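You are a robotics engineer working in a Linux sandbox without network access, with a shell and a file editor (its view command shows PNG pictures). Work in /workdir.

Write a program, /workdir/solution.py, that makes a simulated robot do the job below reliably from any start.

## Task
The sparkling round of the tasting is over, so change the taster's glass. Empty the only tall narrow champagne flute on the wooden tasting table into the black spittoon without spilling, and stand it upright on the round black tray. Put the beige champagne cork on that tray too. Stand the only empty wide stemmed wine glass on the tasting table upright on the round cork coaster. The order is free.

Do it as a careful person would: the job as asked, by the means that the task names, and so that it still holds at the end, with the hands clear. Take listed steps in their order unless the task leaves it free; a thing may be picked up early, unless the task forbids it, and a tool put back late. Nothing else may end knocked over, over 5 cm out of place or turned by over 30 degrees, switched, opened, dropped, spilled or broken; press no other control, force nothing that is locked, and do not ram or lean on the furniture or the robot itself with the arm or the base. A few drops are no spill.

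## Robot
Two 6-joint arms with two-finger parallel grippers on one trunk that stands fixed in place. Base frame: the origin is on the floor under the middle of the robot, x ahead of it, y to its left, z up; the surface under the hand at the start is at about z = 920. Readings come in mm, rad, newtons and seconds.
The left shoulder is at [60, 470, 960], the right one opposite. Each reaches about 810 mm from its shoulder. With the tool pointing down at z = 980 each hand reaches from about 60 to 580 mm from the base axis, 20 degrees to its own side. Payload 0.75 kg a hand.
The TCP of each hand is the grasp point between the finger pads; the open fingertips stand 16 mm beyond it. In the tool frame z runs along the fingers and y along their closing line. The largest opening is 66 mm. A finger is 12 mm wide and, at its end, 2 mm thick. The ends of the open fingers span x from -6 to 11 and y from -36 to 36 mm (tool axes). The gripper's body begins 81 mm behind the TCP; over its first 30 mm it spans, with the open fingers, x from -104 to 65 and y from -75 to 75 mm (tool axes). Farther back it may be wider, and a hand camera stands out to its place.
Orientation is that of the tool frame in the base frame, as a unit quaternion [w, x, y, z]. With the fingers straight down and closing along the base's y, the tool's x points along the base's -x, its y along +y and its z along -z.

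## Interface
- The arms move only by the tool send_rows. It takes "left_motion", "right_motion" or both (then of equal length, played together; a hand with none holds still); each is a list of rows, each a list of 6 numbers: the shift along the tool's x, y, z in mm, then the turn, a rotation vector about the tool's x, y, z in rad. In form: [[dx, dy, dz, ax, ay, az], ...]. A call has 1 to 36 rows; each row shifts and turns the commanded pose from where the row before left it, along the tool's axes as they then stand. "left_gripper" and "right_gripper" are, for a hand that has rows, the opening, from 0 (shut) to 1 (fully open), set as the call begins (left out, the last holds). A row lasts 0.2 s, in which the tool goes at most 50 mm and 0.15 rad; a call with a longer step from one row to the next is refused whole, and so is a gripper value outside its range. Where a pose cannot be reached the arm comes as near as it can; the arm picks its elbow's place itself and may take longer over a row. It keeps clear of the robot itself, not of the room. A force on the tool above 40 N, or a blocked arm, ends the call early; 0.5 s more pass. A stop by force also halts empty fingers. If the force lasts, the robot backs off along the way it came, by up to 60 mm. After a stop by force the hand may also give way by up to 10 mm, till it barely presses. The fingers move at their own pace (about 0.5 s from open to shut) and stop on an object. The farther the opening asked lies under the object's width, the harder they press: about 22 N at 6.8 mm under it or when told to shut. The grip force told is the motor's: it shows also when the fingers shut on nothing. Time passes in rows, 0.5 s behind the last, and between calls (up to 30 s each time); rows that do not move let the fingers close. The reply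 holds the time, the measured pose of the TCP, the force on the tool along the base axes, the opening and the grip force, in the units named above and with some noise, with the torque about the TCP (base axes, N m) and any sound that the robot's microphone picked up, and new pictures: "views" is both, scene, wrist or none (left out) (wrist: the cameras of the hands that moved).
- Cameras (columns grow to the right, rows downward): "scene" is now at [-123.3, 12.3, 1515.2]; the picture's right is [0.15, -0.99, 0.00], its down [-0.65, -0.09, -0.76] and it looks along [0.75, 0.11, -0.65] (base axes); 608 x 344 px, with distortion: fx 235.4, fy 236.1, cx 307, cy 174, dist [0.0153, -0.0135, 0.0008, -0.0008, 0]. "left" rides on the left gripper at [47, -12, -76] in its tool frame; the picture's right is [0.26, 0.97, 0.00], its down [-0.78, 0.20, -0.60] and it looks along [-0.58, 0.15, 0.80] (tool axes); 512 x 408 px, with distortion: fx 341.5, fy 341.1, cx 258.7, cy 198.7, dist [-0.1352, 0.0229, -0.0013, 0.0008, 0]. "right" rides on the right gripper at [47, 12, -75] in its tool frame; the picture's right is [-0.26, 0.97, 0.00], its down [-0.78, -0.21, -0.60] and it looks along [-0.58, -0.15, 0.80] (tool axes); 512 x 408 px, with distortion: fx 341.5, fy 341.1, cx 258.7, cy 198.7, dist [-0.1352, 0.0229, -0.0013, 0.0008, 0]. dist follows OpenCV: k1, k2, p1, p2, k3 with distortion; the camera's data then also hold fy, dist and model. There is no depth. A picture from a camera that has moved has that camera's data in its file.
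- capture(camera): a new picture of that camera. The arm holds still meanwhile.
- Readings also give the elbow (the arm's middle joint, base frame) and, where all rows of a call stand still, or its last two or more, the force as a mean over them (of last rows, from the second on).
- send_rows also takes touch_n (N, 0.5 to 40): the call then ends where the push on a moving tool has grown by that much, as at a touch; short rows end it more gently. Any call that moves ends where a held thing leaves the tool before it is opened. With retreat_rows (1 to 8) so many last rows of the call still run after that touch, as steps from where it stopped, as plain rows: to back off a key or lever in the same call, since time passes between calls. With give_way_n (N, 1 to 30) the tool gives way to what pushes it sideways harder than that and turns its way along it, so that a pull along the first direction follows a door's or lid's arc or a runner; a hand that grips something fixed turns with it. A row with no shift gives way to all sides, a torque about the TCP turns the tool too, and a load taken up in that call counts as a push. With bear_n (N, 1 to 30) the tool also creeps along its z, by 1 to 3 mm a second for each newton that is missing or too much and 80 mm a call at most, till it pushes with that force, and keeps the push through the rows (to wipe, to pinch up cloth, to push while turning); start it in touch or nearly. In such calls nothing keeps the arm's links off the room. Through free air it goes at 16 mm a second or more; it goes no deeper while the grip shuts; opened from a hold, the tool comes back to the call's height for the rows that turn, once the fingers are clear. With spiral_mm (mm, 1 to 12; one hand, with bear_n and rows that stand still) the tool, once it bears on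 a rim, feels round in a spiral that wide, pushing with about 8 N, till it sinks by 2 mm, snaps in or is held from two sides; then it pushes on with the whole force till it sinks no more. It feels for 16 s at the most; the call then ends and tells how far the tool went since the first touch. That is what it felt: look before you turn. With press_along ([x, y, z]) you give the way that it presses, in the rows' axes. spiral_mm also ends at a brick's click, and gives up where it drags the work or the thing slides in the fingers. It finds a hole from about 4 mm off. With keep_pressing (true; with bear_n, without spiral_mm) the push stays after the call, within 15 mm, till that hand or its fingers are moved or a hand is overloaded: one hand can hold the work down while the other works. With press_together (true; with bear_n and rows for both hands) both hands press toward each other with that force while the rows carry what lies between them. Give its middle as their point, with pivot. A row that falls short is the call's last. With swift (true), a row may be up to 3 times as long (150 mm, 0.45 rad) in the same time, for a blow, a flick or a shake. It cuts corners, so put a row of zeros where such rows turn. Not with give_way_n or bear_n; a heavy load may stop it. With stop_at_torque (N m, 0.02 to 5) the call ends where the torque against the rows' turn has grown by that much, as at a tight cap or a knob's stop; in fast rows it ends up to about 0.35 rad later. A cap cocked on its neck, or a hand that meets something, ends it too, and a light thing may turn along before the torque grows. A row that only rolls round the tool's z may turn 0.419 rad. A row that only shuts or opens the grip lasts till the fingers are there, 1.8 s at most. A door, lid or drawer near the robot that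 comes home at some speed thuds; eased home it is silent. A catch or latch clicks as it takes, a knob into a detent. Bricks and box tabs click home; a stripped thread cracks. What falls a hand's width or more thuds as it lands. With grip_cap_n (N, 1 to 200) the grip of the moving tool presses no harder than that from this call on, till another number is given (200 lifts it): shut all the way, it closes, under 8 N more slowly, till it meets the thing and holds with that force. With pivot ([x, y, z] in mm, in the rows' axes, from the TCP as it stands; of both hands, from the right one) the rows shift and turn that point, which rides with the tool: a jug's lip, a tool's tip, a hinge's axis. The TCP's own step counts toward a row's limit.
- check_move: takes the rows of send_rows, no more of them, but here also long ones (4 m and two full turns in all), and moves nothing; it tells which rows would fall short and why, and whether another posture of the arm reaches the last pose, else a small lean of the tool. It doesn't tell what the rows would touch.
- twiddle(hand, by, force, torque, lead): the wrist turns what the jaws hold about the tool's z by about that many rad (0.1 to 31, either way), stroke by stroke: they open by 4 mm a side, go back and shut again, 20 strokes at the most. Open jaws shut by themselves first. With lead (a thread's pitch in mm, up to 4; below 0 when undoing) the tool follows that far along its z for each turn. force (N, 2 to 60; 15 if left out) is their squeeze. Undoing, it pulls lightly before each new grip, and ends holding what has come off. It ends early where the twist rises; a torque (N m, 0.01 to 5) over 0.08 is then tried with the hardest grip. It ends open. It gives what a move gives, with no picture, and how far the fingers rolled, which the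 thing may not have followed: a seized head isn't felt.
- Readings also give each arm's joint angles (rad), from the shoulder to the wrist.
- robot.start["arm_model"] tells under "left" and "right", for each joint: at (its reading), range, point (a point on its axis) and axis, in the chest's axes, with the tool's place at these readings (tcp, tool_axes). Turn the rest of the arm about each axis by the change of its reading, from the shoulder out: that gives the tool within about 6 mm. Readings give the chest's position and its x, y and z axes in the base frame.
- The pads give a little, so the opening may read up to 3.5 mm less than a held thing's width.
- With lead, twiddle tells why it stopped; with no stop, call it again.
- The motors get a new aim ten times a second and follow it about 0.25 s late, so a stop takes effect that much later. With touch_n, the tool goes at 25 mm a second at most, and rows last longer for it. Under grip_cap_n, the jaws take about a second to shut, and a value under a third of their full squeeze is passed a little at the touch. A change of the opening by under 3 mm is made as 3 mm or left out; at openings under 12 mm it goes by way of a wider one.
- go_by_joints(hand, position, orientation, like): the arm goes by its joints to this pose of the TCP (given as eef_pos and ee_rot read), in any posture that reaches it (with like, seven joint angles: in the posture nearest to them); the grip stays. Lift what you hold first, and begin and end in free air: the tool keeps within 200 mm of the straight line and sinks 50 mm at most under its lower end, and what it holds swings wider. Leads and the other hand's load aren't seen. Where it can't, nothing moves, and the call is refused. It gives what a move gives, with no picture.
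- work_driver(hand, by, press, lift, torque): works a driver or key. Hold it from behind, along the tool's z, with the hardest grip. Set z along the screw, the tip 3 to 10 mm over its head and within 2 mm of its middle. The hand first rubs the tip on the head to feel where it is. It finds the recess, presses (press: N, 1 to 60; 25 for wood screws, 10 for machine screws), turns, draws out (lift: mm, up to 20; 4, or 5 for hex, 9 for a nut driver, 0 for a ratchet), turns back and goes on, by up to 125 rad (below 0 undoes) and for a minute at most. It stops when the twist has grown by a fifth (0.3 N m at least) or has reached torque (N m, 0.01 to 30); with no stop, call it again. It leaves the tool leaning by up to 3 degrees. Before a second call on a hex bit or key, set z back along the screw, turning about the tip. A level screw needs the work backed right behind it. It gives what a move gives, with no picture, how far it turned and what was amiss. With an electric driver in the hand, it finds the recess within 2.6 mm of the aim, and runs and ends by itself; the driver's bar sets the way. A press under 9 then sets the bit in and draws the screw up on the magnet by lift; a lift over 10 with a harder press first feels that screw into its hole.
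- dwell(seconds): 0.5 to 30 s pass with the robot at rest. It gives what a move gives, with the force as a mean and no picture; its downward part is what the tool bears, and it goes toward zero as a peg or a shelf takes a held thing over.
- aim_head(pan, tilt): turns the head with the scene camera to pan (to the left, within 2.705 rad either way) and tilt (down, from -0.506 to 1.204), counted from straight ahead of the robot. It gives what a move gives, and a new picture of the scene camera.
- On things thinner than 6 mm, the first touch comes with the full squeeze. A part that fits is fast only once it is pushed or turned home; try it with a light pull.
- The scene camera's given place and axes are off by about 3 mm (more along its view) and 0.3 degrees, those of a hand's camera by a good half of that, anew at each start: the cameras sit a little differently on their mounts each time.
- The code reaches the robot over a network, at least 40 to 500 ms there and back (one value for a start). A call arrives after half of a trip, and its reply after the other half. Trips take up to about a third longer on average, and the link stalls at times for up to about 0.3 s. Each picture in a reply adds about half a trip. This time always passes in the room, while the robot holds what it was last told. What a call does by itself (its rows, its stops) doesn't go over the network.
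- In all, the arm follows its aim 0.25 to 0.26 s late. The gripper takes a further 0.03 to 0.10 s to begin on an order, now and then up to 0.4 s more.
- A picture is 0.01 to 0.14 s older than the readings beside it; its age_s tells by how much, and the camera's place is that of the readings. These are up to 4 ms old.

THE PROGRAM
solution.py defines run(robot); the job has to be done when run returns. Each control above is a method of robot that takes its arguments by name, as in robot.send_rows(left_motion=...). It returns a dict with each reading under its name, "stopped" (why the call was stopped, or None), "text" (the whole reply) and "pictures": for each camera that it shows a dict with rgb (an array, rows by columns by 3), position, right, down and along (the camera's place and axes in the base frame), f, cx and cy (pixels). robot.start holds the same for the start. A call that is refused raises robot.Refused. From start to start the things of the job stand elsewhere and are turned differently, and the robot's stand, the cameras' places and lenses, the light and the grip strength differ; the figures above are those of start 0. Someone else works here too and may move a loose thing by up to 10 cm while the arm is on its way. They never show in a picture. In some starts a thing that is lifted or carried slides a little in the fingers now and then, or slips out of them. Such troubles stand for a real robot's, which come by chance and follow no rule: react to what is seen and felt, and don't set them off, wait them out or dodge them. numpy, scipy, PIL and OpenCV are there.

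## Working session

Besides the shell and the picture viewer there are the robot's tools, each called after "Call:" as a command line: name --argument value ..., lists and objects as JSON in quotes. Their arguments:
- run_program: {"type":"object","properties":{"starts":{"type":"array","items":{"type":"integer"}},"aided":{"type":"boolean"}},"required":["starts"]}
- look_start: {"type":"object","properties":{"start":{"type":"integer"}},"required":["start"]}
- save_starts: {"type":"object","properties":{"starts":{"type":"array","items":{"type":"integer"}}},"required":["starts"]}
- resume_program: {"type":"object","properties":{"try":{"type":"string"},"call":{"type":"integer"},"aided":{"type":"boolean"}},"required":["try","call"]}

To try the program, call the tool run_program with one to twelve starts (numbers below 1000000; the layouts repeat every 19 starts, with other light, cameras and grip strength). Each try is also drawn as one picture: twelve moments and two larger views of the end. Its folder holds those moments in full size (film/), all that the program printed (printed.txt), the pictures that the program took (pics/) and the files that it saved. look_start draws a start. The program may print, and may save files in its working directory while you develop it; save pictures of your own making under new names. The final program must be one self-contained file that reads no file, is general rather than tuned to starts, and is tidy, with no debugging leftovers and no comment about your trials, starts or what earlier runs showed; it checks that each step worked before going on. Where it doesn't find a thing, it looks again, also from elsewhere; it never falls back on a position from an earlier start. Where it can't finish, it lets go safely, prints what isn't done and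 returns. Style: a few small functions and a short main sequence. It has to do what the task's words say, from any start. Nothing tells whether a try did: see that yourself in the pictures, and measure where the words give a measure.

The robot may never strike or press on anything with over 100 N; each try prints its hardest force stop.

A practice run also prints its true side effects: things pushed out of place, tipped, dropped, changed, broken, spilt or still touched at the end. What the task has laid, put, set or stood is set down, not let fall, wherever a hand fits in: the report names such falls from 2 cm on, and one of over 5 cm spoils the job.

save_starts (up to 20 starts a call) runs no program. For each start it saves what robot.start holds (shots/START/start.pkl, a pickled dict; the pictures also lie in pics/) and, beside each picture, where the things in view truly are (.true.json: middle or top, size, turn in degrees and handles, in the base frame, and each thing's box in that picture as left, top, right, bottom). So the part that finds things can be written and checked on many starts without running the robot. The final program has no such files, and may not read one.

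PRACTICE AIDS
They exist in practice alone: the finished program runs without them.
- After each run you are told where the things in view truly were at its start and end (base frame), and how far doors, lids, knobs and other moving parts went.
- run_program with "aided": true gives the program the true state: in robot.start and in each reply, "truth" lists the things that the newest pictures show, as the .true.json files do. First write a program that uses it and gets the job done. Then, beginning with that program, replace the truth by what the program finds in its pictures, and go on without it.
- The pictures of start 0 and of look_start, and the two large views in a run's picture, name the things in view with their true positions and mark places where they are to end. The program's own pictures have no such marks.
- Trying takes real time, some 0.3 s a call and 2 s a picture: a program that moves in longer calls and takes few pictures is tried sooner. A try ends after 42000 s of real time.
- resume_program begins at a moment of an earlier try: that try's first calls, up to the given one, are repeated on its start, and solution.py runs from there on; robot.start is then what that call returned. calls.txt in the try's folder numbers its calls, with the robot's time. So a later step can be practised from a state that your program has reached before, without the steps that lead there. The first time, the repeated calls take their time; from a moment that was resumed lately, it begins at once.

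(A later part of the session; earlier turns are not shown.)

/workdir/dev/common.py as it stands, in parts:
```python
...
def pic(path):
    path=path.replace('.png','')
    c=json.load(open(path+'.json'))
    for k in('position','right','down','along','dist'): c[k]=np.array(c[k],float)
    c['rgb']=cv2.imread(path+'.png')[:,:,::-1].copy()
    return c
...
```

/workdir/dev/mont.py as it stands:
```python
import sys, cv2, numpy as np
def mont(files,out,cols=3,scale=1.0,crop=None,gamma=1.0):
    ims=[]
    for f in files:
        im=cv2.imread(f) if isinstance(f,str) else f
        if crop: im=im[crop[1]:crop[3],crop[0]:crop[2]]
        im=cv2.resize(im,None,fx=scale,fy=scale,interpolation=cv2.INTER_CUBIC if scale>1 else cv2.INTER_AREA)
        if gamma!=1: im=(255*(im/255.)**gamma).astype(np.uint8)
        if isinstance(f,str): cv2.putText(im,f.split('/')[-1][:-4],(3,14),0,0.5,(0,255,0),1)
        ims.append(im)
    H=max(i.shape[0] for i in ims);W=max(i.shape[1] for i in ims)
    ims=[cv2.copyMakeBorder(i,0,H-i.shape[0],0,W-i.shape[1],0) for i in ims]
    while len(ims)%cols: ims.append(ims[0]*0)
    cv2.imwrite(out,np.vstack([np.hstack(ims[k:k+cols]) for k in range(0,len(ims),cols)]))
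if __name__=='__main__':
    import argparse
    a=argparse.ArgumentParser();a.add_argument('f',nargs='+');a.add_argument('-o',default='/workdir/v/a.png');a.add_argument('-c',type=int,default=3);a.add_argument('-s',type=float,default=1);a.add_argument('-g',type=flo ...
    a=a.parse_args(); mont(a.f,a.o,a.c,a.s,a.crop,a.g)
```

View /workdir/v/a.png

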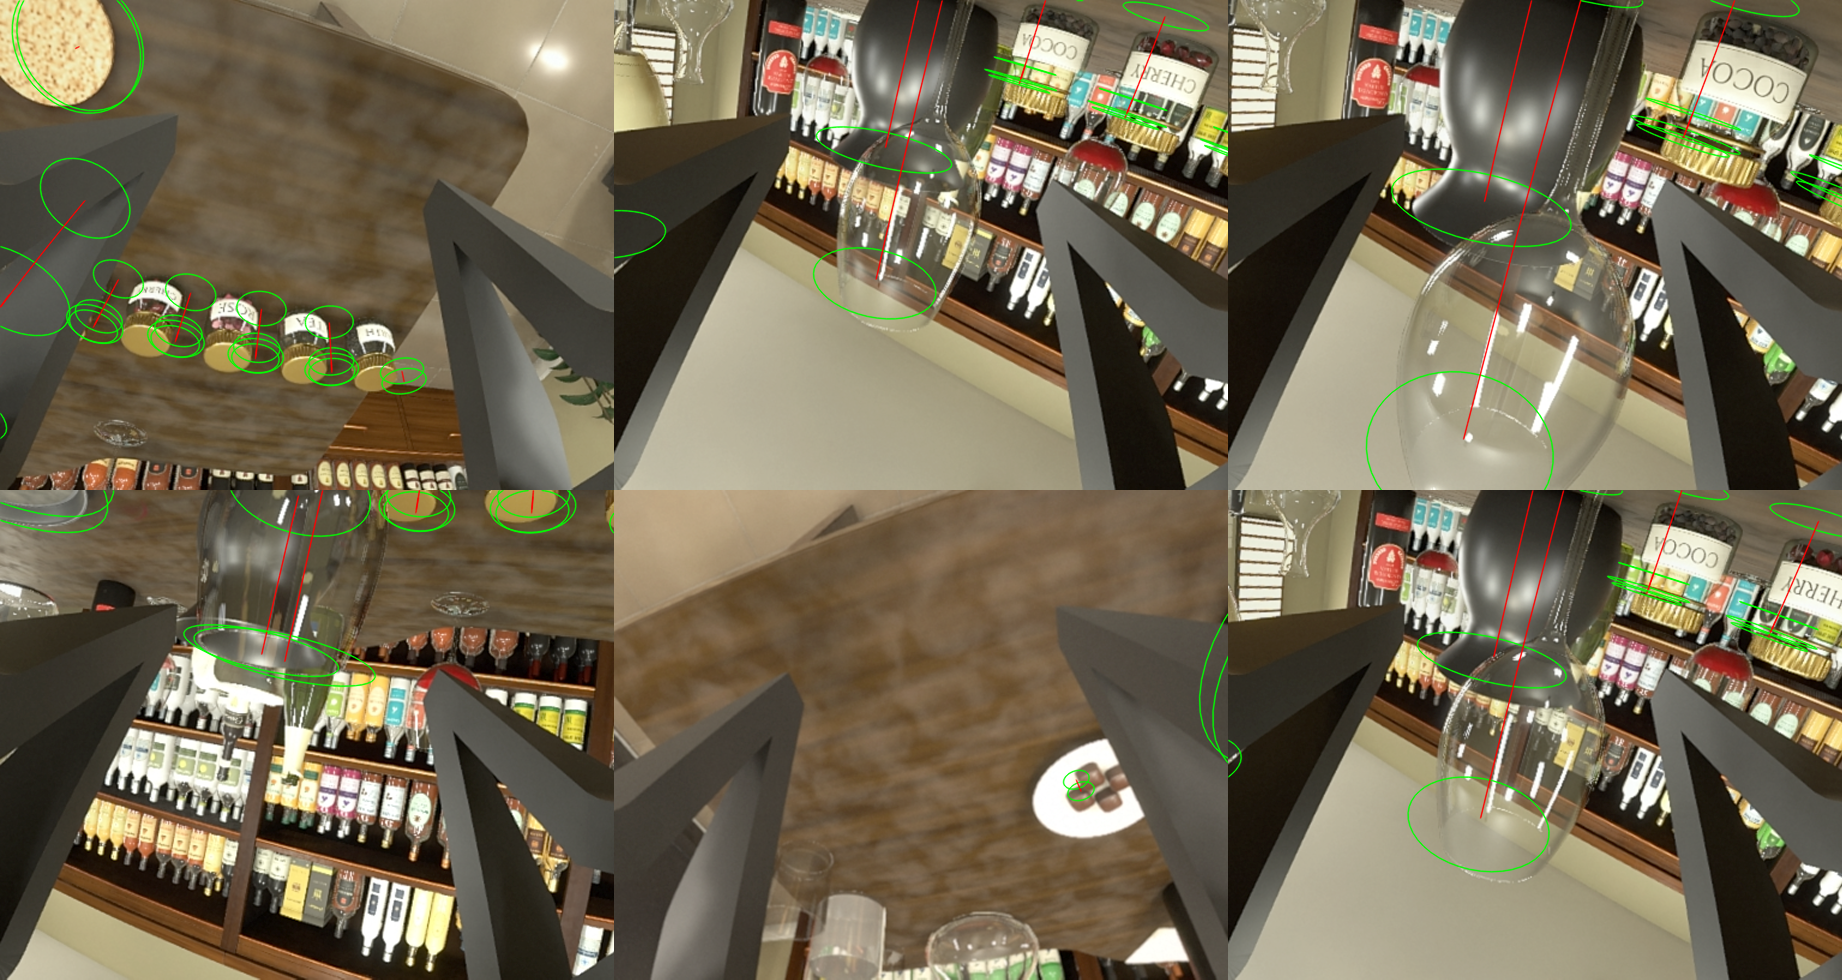

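```bash
cd /workdir; cat > dev/lines.py <<'E'
from common import *
def segs(c,minlen=18):
    K=np.array([[c['f'],0,c['cx']],[0,c['fy'],c['cy']],[0,0,1]])
    K2=K.copy();K2[:2,2]+=30
    h,w=c['rgb'].shape[:2]
    m=cv2.initUndistortRectifyMap(K,np.array(c['dist'],float),None,K2,(w+60,h+60),cv2.CV_32FC1)
    g=cv2.cvtColor(c['rgb'],cv2.COLOR_RGB2GRAY)
    g=(255*(g/255.)**0.6).astype(np.uint8)
    g=cv2.remap(g,*m,cv2.INTER_LINEAR,borderMode=cv2.BORDER_REPLICATE)
    L=cv2.createLineSegmentDetector().detect(g)[0].reshape(-1,2,2)
    ln=np.linalg.norm(L[:,0]-L[:,1],axis=1)
    mid=L.mean(1).round().astype(int)
    u,v=m[0][mid[:,1].clip(0,h+59),mid[:,0].clip(0,w+59)],m[1][mid[:,1].clip(0,h+59),mid[:,0].clip(0,w+59)]
    k=(ln>minlen)&(u>3)&(u<w-4)&(v>3)&(v<h-4)
    L=L[k];ln=ln[k]
    d=np.concatenate([(L-K2[:2,2])/[c['f'],c['fy']],np.ones(L.shape[:2]+(1,))],-1)@np.array([c['right'],c['down'],c['along']])
    n=np.cross(d[:,0],d[:,1]);n/=np.linalg.norm(n,axis=1)[:,None]
    m_=d.mean(1);m_/=np.linalg.norm(m_,axis=1)[:,None]
    return g,L,ln,n,m_
def orient(c):
    g,L,ln,n,mid=segs(c)
    def res(w):
        R=Rot.from_rotvec(w).as_matrix()
        nn=n@np.swapaxes(R,-1,-2); mm=mid@np.swapaxes(R,-1,-2)
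        return nn/np.sqrt(1.0001-mm**2).clip(.25),nn,mm
    sig=np.hypot(0.004,0.35/ln)
    gr=np.radians(np.arange(-7,7.1,1))
    W=np.stack(np.meshgrid(gr,gr,gr),-1).reshape(-1,3)
    e=np.abs(res(W)[0]).min(-1)
    sc=(np.minimum(ln,120)*np.exp(-e**2/2/(sig**2+0.008**2))).sum(1)
    w=W[sc.argmax()]
    for it in range(15):
        e,nn,mm=res(w); ax=np.abs(e).argmin(1); i=np.arange(len(ax))
        J=np.cross(nn,np.eye(3)[ax])/np.sqrt(1.0001-mm[i,ax]**2).clip(.25)[:,None]
        r=e[i,ax]; wt=1/sig**2/(1+(r/sig/2)**2)**2
        H=J.T@(J*wt[:,None])+np.eye(3)/0.06**2
        dw=-np.linalg.solve(H,J.T@(wt*r)+w/0.06**2)
        w=(Rot.from_rotvec(dw)*Rot.from_rotvec(w)).as_rotvec()
    im=cv2.cvtColor(g,cv2.COLOR_GRAY2BGR)
    for l,a,ok in zip(L,ax,np.abs(r)<2.5*sig):
        if ok: cv2.line(im,tuple(l[0].astype(int)),tuple(l[1].astype(int)),[(0,0,255),(0,255,0),(255,80,0)][a],2)
    return w,np.sqrt(np.diag(np.linalg.inv(H))),im
def corrected(c,w,lever=125):
    c=dict(c);R=Rot.from_rotvec(w).as_matrix()
    C=np.column_stack([c['right'],c['down'],c['along']])
    return c,R,C
if __name__=='__main__':
    from mont import mont
    ims=[]
    for f in ['000_left','006_left','007_left','008_left','009_left','010_left','012_left','013_left','004_scene','000_scene']:
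        c=pic('/workdir/runs/002_start0/pics/'+f)
        w,s,im=orient(c); print(f,np.degrees(w),np.degrees(s)); ims.append(im)
    mont(ims[1:],'/workdir/v/a.png',3,0.9)
E
cd dev; python3 lines.py
```

```text
000_left [2.88 0.8  2.3 ] [0.15 0.13 0.18]
006_left [ 0.91  1.65 -0.64] [0.08 0.16 0.15]
007_left [ 0.38  1.97 -1.42] [0.1  0.15 0.18]
008_left [ 0.75  1.71 -2.72] [0.08 0.09 0.11]
009_left [ 0.55  1.48 -2.78] [0.09 0.1  0.12]
010_left [ 0.32  1.53 -2.34] [0.09 0.13 0.16]
012_left [0.79 0.92 0.13] [0.06 0.11 0.15]
013_left [ 0.71 -0.53  1.77] [0.06 0.29 0.13]
004_scene [-0.07 -0.03 -0.15] [0.09 0.1  0.11]
000_scene [-0.07  0.19 -0.19] [0.08 0.1  0.1 ]
```

View /workdir/v/a.png

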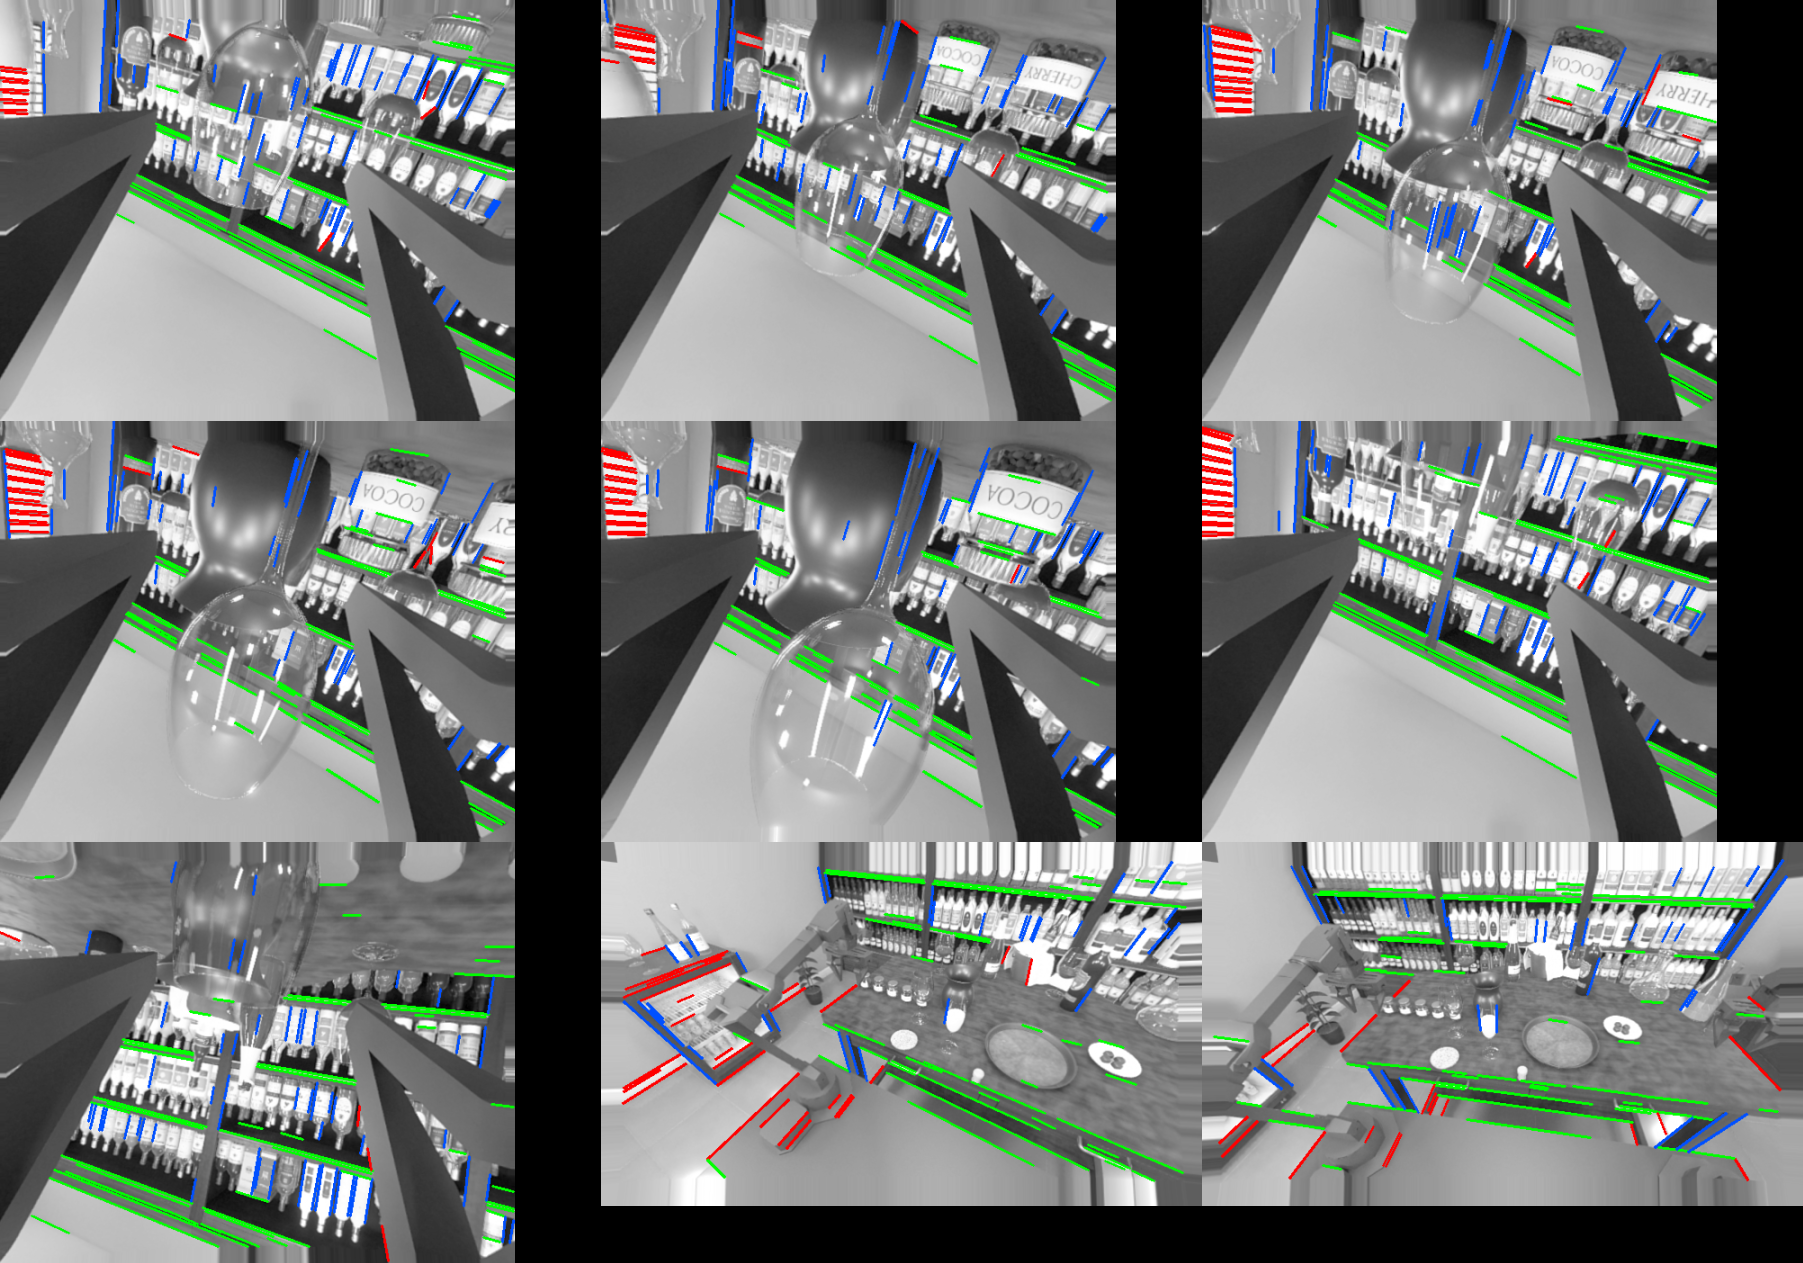

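```bash
cd /workdir; cat > dev/base0.py <<'E'
import numpy as np, pickle, time
from scipy.spatial.transform import Rotation as Rot
np.set_printoptions(precision=3, suppress=True, linewidth=200)
D=np.radians
def frame(heading, pitch, roll=0):
    z=np.array([np.cos(heading)*np.cos(pitch),np.sin(heading)*np.cos(pitch),-np.sin(pitch)])
    y=np.array([-np.sin(heading),np.cos(heading),0])
    return np.column_stack([np.cross(y,z),y,z])@Rot.from_rotvec([0,0,roll]).as_matrix()
def quat(R): return list(map(float,np.roll(Rot.from_matrix(R).as_quat(),1)))
def pose(r,h): return np.array(r[h+'_eef_pos']), Rot.from_quat(np.roll(r[h+'_ee_rot'],-1)).as_matrix()
B=np.array([[0,0,1.],[0,1,0],[-1,0,0]])
def ik(h,p,R,branch=-1):
    s=1 if h=='right' else -1
    w=p-200*R[:,2]-[60,-470*s,960]
    yaw=np.arctan2(w[1],w[0]);r=np.hypot(*w[:2]);d=np.hypot(r,w[2]);el=np.arctan2(w[2],r)
    a=np.arccos((305.9**2+d*d-300**2)/(2*305.9*d));b=np.arccos((300**2+d*d-305.9**2)/(2*300*d))
    M=Rot.from_euler('ZY',[yaw,b-el]).as_matrix().T@R@B.T
    a5=branch*np.arccos(M[0,0]);a4=np.arctan2(branch*M[1,0],-branch*M[2,0]);a6=np.arctan2(branch*M[0,1],branch*M[0,2])
    q2=np.pi/2-el-a-0.196
    return np.array([s*yaw,q2,0,b-el+np.pi/2-q2,s*a4,a5,s*a6])
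def rows(p0,R0,p1,R1,step=25,turn=0.1):
    rv=Rot.from_matrix(R0.T@R1).as_rotvec()
    n=int(max(1,np.ceil(np.linalg.norm(p1-p0)/step),np.ceil(np.linalg.norm(rv)/turn)))
    out=[];R=R0
    for i in range(n):
        out.append([*map(float,R.T@(p1-p0)/n),*map(float,rv/n)]);R=R@Rot.from_rotvec(rv/n).as_matrix()
    return out
LOG=[]
KEY={'champagne flute':'flute','spittoon':'spit','round tray':'tray','champagne cork':'cork','white wine glass':'glass','coaster':'coaster'}
def tr(r): return {KEY[t['name']]:np.array(t['centre']) for t in r.get('truth',[]) if t['name'] in KEY}
class Arm:
    def __init__(s,robot,h):
        s.robot=robot;s.h=h;s.r=robot.start;s.p,s.R=pose(s.r,h)
    def show(s,tag,r):
        LOG.append((tag,s.h,s.p.copy(),s.R.copy(),r)); s.r=r;h=s.h
        p,R=pose(r,h)
        print(tag,h,r['clock'],'cmd',s.p.round(1),'err',(p-s.p).round(1),np.degrees(Rot.from_matrix(R@s.R.T).as_rotvec()).round(1),'q',r[h+'_joint angles'],'F',r[h+'_wrist_force'],'M',r[h+'_moment'],'w',r[h+'_width'],r[h+'_grip_force'],r['stopped'])
    def joints(s,p,R,branch=-1):
        r=s.robot.go_by_joints(hand=s.h,position=list(map(float,p)),orientation=quat(R),like=list(map(float,ik(s.h,np.array(p,float),R,branch))))
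        s.p,s.R=np.array(p,float),R; s.show('joints',r)
    def go(s,p,R=None,step=25,turn=0.1,tag='go',grip=None,**kw):
        R=s.R if R is None else R
        p=np.array(p,float)
        if grip is not None: kw[s.h+'_gripper']=grip
        r=s.robot.send_rows(**{s.h+'_motion':rows(s.p,s.R,p,R,step,turn)},**kw)
        s.p,s.R=p,R; s.show(tag,r)
    def exact(s,p,R=None,n=2,views='none',**kw):
        p=np.array(p,float)
        s.go(p,R,**kw)
        for i in range(n):
            s.go(s.p+p-pose(s.r,s.h)[0],views=views if i==n-1 else 'none',tag='fix')
            print('    miss',(pose(s.r,s.h)[0]-p).round(1))
def dump(): pickle.dump(LOG,open('log.pkl','wb'))
E
cat dev/base0.py - > solution.py <<'E'
def run(robot):
    T=tr(robot.start)
    for h,name in(('left','glass'),('right','flute')):
        a=Arm(robot,h); g=T[name].copy(); g[2]=920
        sh=np.array([60,470 if h=='left' else -470,0])
        h0=np.arctan2(*(g-sh)[1::-1])
        def at(hd,back,z,pitch): return g-np.array([np.cos(hd),np.sin(hd),0])*back+[0,0,z],frame(hd,D(pitch))
        a.joints(*at(h0,150,150,5))
        for k,(dh,back,z,pitch) in enumerate([(0,130,90,12),(0,90,80,15),(0,60,80,15),(0,35,80,12),(0,100,150,30),(0,100,100,20),(20,100,90,12),(20,50,80,12),(20,100,90,12),(-25,100,90,12),(-25,50,80,12),(-25,110,100,12),(0,110,100,12)]):
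            p,R=at(h0+D(dh)*(1 if h=='left' else -1),back,z,pitch)
            a.exact(p,R,n=1,views='both' if k in(3,7,10) else 'wrist')
        a.go(a.p+[0,0,150]); 
        a.joints(np.array([300,sh[1],1200]),frame(0,D(90)),1)
    dump()
E
```

```text
(no output)
```

Call:
run_program --starts '[9,18]' --aided true

```text
start 9: the program ran to its end; ended at 82 s after 58 calls; force stops 0; side effects: none; picture: runs/003_start9/film.png
truly, at the start (base frame, mm): champagne flute middle [412.0, -190.0, 1028.0], turned 5.0 degrees; spittoon middle [579.0, -156.0, 1003.0], turned -173.0 degrees; round tray middle [536.0, -426.0, 932.0], turned -167.0 degrees; champagne cork middle [255.0, -464.0, 944.0], turned -24.0 degrees; white wine glass middle [448.0, 68.0, 1026.0], turned 26.0 degrees; coaster middle [300.0, -123.0, 923.0], turned -4.0 degrees; jar lid middle [564.0, 276.0, 981.0], turned -101.0 degrees; aroma jar middle [564.0, 276.0, 952.0], turned -101.0 degrees; jar lid middle [566.0, 198.0, 981.0], turned -92.0 degrees; right table drawer middle [464.0, -628.0, 799.0], slid to 0.0 (shut 0.0, open 340.0); dark chocolate middle [571.0, -718.0, 933.0], turned 109.0 degrees; aroma jar middle [566.0, 198.0, 952.0], turned -92.0 degrees; dark chocolate middle [559.0, -748.0, 933.0], turned -157.0 degrees
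truly, at the end (base frame, mm): champagne flute middle [412.0, -190.0, 1028.0], turned 5.0 degrees; spittoon middle [579.0, -156.0, 1003.0], turned -173.0 degrees; round tray middle [536.0, -426.0, 932.0], turned -167.0 degrees; champagne cork middle [255.0, -464.0, 944.0], turned -24.0 degrees; white wine glass middle [448.0, 68.0, 1026.0], turned 26.0 degrees; coaster middle [300.0, -123.0, 923.0], turned -4.0 degrees; jar lid middle [564.0, 276.0, 981.0], turned -101.0 degrees; aroma jar middle [564.0, 276.0, 952.0], turned -101.0 degrees; jar lid middle [566.0, 198.0, 981.0], turned -92.0 degrees
truly, parts that move: right table drawer slides from 0 (shut) to 340 (open) mm: 0 at the start, 0 to 0 on the way, 0 at the end; left table drawer slides from 0 (shut) to 340 (open) mm: 0 at the start, 0 to 0 on the way, 0 at the end
.63] F [-6.8, -8.4, 1.6] M [0.01, -0.33, -0.14] w 66.0 0.1 None
    miss [ 0.6  1.  -0.4]
go right 64.6 cmd [ 317.2 -221.7 1010. ] err [ 1.1  1.5 -7.6] [-1.1  0.7  0.1] q [1.199, -0.208, 0.0, 2.594, 1.19, -0.937, -0.728] F [5.9, 9.8, -5.6] M [-0.01, 0.15, 0.3] w 66.0 0.0 None
fix right 65.5 cmd [ 316.  -223.3 1017.6] err [ 0.2 -0.4 -9.2] [-1.4  0.5 -0. ] q [1.204, -0.239, 0.0, 2.597, 1.22, -0.934, -0.771] F [2.7, 6.1, -8.8] M [0.05, -0.3, -0.15] w 66.0 0.0 None
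    miss [-1.  -2.  -1.6]
go right 68.0 cmd [ 367.4 -279.5 1010. ] err [-3.7  1.6 -3.9] [-0.4  0.6 -0.3] q [0.084, -0.168, 0.0, 2.541, -1.319, -1.033, 0.768] F [-11.0, 0.8, 1.3] M [-0.15, 0.05, -0.19] w 66.0 0.1 None
fix right 69.0 cmd [ 371.1 -281.1 1013.9] err [-2.3  0.9 -4.2] [-0.5  0.8 -0. ] q [0.068, -0.164, 0.0, 2.519, -1.347, -1.04, 0.794] F [-10.7, 2.6, 1.5] M [-0.2, 0.07, -0.34] w 66.0 0.0 None
    miss [ 1.4 -0.7 -0.3]
go right 70.3 cmd [ 389.7 -234.7 1000. ] err [-3.  -1.9 -3.6] [-0.4  0.9 -0. ] q [0.241, -0.047, 0.0, 2.452, -1.168, -0.942, 0.695] F [-10.1, -4.1, 1.8] M [0.15, -0.08, 0.29] w 66.0 0.0 None
fix right 71.2 cmd [ 392.7 -232.9 1003.6] err [-2.5 -2.  -3.9] [-0.3  0.7 -0.2] q [0.246, -0.045, 0.0, 2.436, -1.168, -0.935, 0.707] F [-9.6, -3.2, 1.0] M [0.26, -0.07, 0.15] w 66.0 0.0 None
    miss [ 0.5 -0.2 -0.3]
go right 72.8 cmd [ 362.9 -288.4 1020. ] err [ 2.7  0.6 -8. ] [-0.4  1.4 -0.1] q [0.037, -0.183, 0.0, 2.524, -1.386, -1.058, 0.827] F [11.6, 3.3, -4.6] M [-0.16, 0.01, -0.31] w 66.0 0.0 None
fix right 73.7 cmd [ 360.2 -289.1 1028. ] err [ 0.9  0.7 -7.4] [-0.2  1.3 -0. ] q [0.033, -0.222, 0.0, 2.525, -1.407, -1.059, 0.871] F [10.2, 0.3, -5.2] M [0.24, -0.06, 0.16] w 66.0 0.1 None
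    miss [-1.8  0.   0.6]
go right 75.7 cmd [ 325.9 -258.5 1020. ] err [ 1.6 -1.4 -5.1] [-0.7  0.6 -0. ] q [0.658, -0.469, 0.0, 2.747, -0.028, -0.48, 0.017] F [11.6, 5.3, -4.7] M [0.06, -0.14, 0.06] w 66.0 0.1 None
fix right 76.7 cmd [ 324.3 -257.1 1025.1] err [-0.  -2.1 -9.7] [-1.   1.2 -0.2] q [0.675, -0.485, 0.0, 2.747, 0.01, -0.456, -0.01] F [6.9, 2.8, -9.2] M [0.19, -0.31, 0.06] w 66.0 0.1 None
    miss [-1.6 -0.7 -4.6]
go right 78.8 cmd [ 324.3 -257.1 1175.1] err [  1.8   2.  -14.6] [-1.   1.4 -0.1] q [0.691, -0.714, 0.0, 2.344, -0.108, 0.182, 0.113] F [3.7, 1.6, -8.4] M [0.18, -0.15, 0.03] w 66.0 0.0 None
joints right 81.8 cmd [ 300. -470. 1200.] err [-0.5  0.9 -3.4] [-0.2  0.3  0.2] q [0.007, -0.291, 0.0, 1.407, -0.003, 2.032, 0.002] F [-8.5, 0.7, -12.9] M [0.01, -0.29, 0.01] w 66.0 0.1 None

start 18: the program ran to its end; ended at 76 s after 58 calls; force stops 0; side effects: none; picture: runs/003_start18/film.png
truly, at the start (base frame, mm): champagne flute middle [440.0, -124.0, 1028.0], turned 154.0 degrees; spittoon middle [622.0, -128.0, 1003.0], turned -73.0 degrees; round tray middle [526.0, -392.0, 932.0], turned 179.0 degrees; champagne cork middle [270.0, -129.0, 944.0], turned 79.0 degrees; white wine glass middle [429.0, 106.0, 1026.0], turned -40.0 degrees; coaster middle [289.0, 21.0, 923.0], turned -162.0 degrees; jar lid middle [564.0, 387.0, 981.0], turned -101.0 degrees; aroma jar middle [564.0, 387.0, 952.0], turned -101.0 degrees; jar lid middle [566.0, 309.0, 981.0], turned -92.0 degrees; aroma jar middle [566.0, 309.0, 952.0], turned -92.0 degrees; dark chocolate middle [571.0, -607.0, 933.0], turned 109.0 degrees; dark chocolate middle [559.0, -637.0, 933.0], turned -157.0 degrees; small dish middle [580.0, -628.0, 930.0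], turned -90.0 degrees; jar lid middle [564.0, 231.0, 981.0], turned -94.0 degrees; right table drawer middle [464.0, -528.0, 799.0], slid to 0.0 (shut 0.0, open 340.0); dark chocolate middle [601.0, -619.0, 933.0], turned 23.0 degrees
truly, at the end (base frame, mm): champagne flute middle [440.0, -124.0, 1028.0], turned 154.0 degrees; spittoon middle [622.0, -128.0, 1003.0], turned -73.0 degrees; round tray middle [526.0, -392.0, 932.0], turned 179.0 degrees; champagne cork middle [270.0, -129.0, 944.0], turned 79.0 degrees; white wine glass middle [429.0, 106.0, 1026.0], turned -40.0 degrees; coaster middle [289.0, 21.0, 923.0], turned -162.0 degrees; jar lid middle [564.0, 387.0, 981.0], turned -101.0 degrees; aroma jar middle [564.0, 387.0, 952.0], turned -101.0 degrees; jar lid middle [566.0, 309.0, 981.0], turned -92.0 degrees; aroma jar middle [566.0, 309.0, 952.0], turned -92.0 degrees; dark chocolate middle [571.0, -607.0, 933.0], turned 109.0 degrees; dark chocolate middle [559.0, -637.0, 933.0], turned -157.0 degrees; jar lid middle [564.0, 231.0, 981.0], turned -94.0 degrees; small dish middle [580.0, -628.0, 930.0], turned -90.0 degrees; dark chocolate middle [601.0, -619.0, 933.0], turned 23.0 degrees; dark chocolate middle [589.0, -649.0, 933.0], turned -66.0 degrees
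truly, parts that move: right table drawer slides from 0 (shut) to 340 (open) mm: 0 at the start, 0 to 0 on the way, 0 at the end; left table drawer slides from 0 (shut) to 340 (open) mm: 0 at the start, 0 to 0 on the way, 0 at the end
 -0.8] M [0.07, -0.34, -0.16] w 65.9 0.0 None
    miss [ 1.1  1.1 -1.5]
go right 59.6 cmd [ 347.5 -162.  1010. ] err [  1.2   1.1 -12.3] [-1.4  1.1  0. ] q [1.14, -0.023, 0.0, 2.402, 1.087, -0.852, -0.698] F [7.4, 11.6, -5.4] M [-0.03, 0.25, 0.25] w 65.9 0.0 None
fix right 60.4 cmd [ 346.3 -163.1 1022.3] err [ -0.9  -1.5 -15.2] [-2.   0.9 -0.3] q [1.148, -0.061, 0.0, 2.403, 1.133, -0.843, -0.761] F [1.6, 2.3, -9.2] M [0.04, -0.3, -0.14] w 65.9 0.0 None
    miss [-2.1 -2.6 -2.9]
go right 62.8 cmd [ 401.4 -216.3 1010. ] err [-4.6 -0.3 -5.9] [-0.4  0.6 -0.3] q [0.276, 0.0, 0.0, 2.358, -1.222, -0.944, 0.754] F [-12.8, -1.6, 1.5] M [-0.19, 0.06, -0.3] w 65.9 0.1 None
fix right 63.6 cmd [ 406.1 -215.9 1015.9] err [-5.3  0.2 -7.1] [-0.3  0.9  0.1] q [0.271, 0.002, 0.0, 2.334, -1.25, -0.946, 0.791] F [-10.3, -2.2, -1.7] M [0.34, -0.05, 0.17] w 65.9 0.1 None
    miss [-0.6  0.6 -1.2]
go right 65.0 cmd [ 420.7 -170.1 1000. ] err [-3.6 -3.  -6.8] [-0.4  0.9  0. ] q [0.393, 0.12, 0.0, 2.243, -1.115, -0.874, 0.714] F [-11.8, -7.0, 1.5] M [0.19, -0.08, 0.28] w 65.9 0.1 None
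fix right 65.8 cmd [ 424.3 -167.2 1006.8] err [-2.1 -2.9 -9.4] [-0.6  1.1 -0.2] q [0.396, 0.122, 0.0, 2.218, -1.131, -0.857, 0.744] F [-10.0, -6.3, -1.3] M [0.35, -0.05, 0.12] w 65.9 0.0 None
    miss [ 1.5  0.  -2.6]
go right 67.2 cmd [ 397.6 -225.5 1020. ] err [  1.2   2.4 -13.3] [-0.6  1.5 -0.2] q [0.25, -0.009, 0.0, 2.347, -1.272, -0.953, 0.805] F [13.5, 5.2, -5.4] M [-0.18, 0.02, -0.3] w 65.9 0.0 None
fix right 68.0 cmd [ 396.4 -227.9 1033.3] err [ -2.    1.  -17.2] [-0.6  2.3  0.3] q [0.237, -0.047, 0.0, 2.349, -1.316, -0.955, 0.866] F [2.6, 0.8, -9.5] M [0.27, -0.03, 0.19] w 65.9 0.0 None
    miss [-3.2 -1.4 -3.9]
go right 69.7 cmd [ 358.7 -198.1 1020. ] err [  2.3  -0.5 -10.6] [-1.1  0.7  0.2] q [0.728, -0.206, 0.0, 2.553, -0.023, -0.545, 0.01] F [10.6, 8.0, -7.1] M [0.22, -0.28, 0.03] w 65.9 0.0 None
fix right 70.5 cmd [ 356.3 -197.5 1030.6] err [  0.2  -2.3 -16.1] [-1.4  1.6 -0.2] q [0.742, -0.241, 0.0, 2.553, 0.012, -0.496, -0.009] F [4.4, 2.0, -10.4] M [0.21, -0.24, 0.06] w 65.9 0.1 None
    miss [-2.2 -1.7 -5.5]
go right 72.9 cmd [ 356.3 -197.5 1180.6] err [  3.7   3.2 -18.3] [-1.   2.  -0.1] q [0.747, -0.471, 0.0, 2.187, -0.093, 0.105, 0.103] F [2.7, 1.4, -9.6] M [0.26, -0.22, -0.01] w 65.9 0.1 None
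joints right 75.9 cmd [ 300. -470. 1200.] err [ 0.   0.1 -4. ] [ 0.   0.5 -0.2] q [0.002, -0.288, 0.0, 1.405, 0.0, 2.033, 0.003] F [-9.2, 1.7, -13.9] M [-0.08, -0.36, -0.06] w 65.9 0.1 None
```

```bash
cd /workdir; ls runs/003_start9 runs/003_start9/pics | grep -v json | tr '\n' ' '; python3 dev/mont.py $(ls runs/003_start9/pics/*_right.png | tail -n +2 | head -12) -c 4 -s 0.85
```

```text
runs/003_start9: calls.txt film film.png log.pkl pics printed.txt solution.py  runs/003_start9/pics: 000_left.png 000_right.png 000_scene.png 003_left.png 006_left.png 008_left.png 011_left.png 011_scene.png 013_left.png 015_left.png 018_left.png 020_left.png 020_scene.png 022_left.png 024_left.png 027_left.png 027_scene.png 029_left.png 031_left.png 038_right.png 041_right.png 043_right.png 046_right.png 046_scene.png 048_right.png 050_right.png 053_right.png 055_right.png 055_scene.png 057_right.png 059_right.png 062_right.png 062_scene.png 064_right.png 066_right.png 
```

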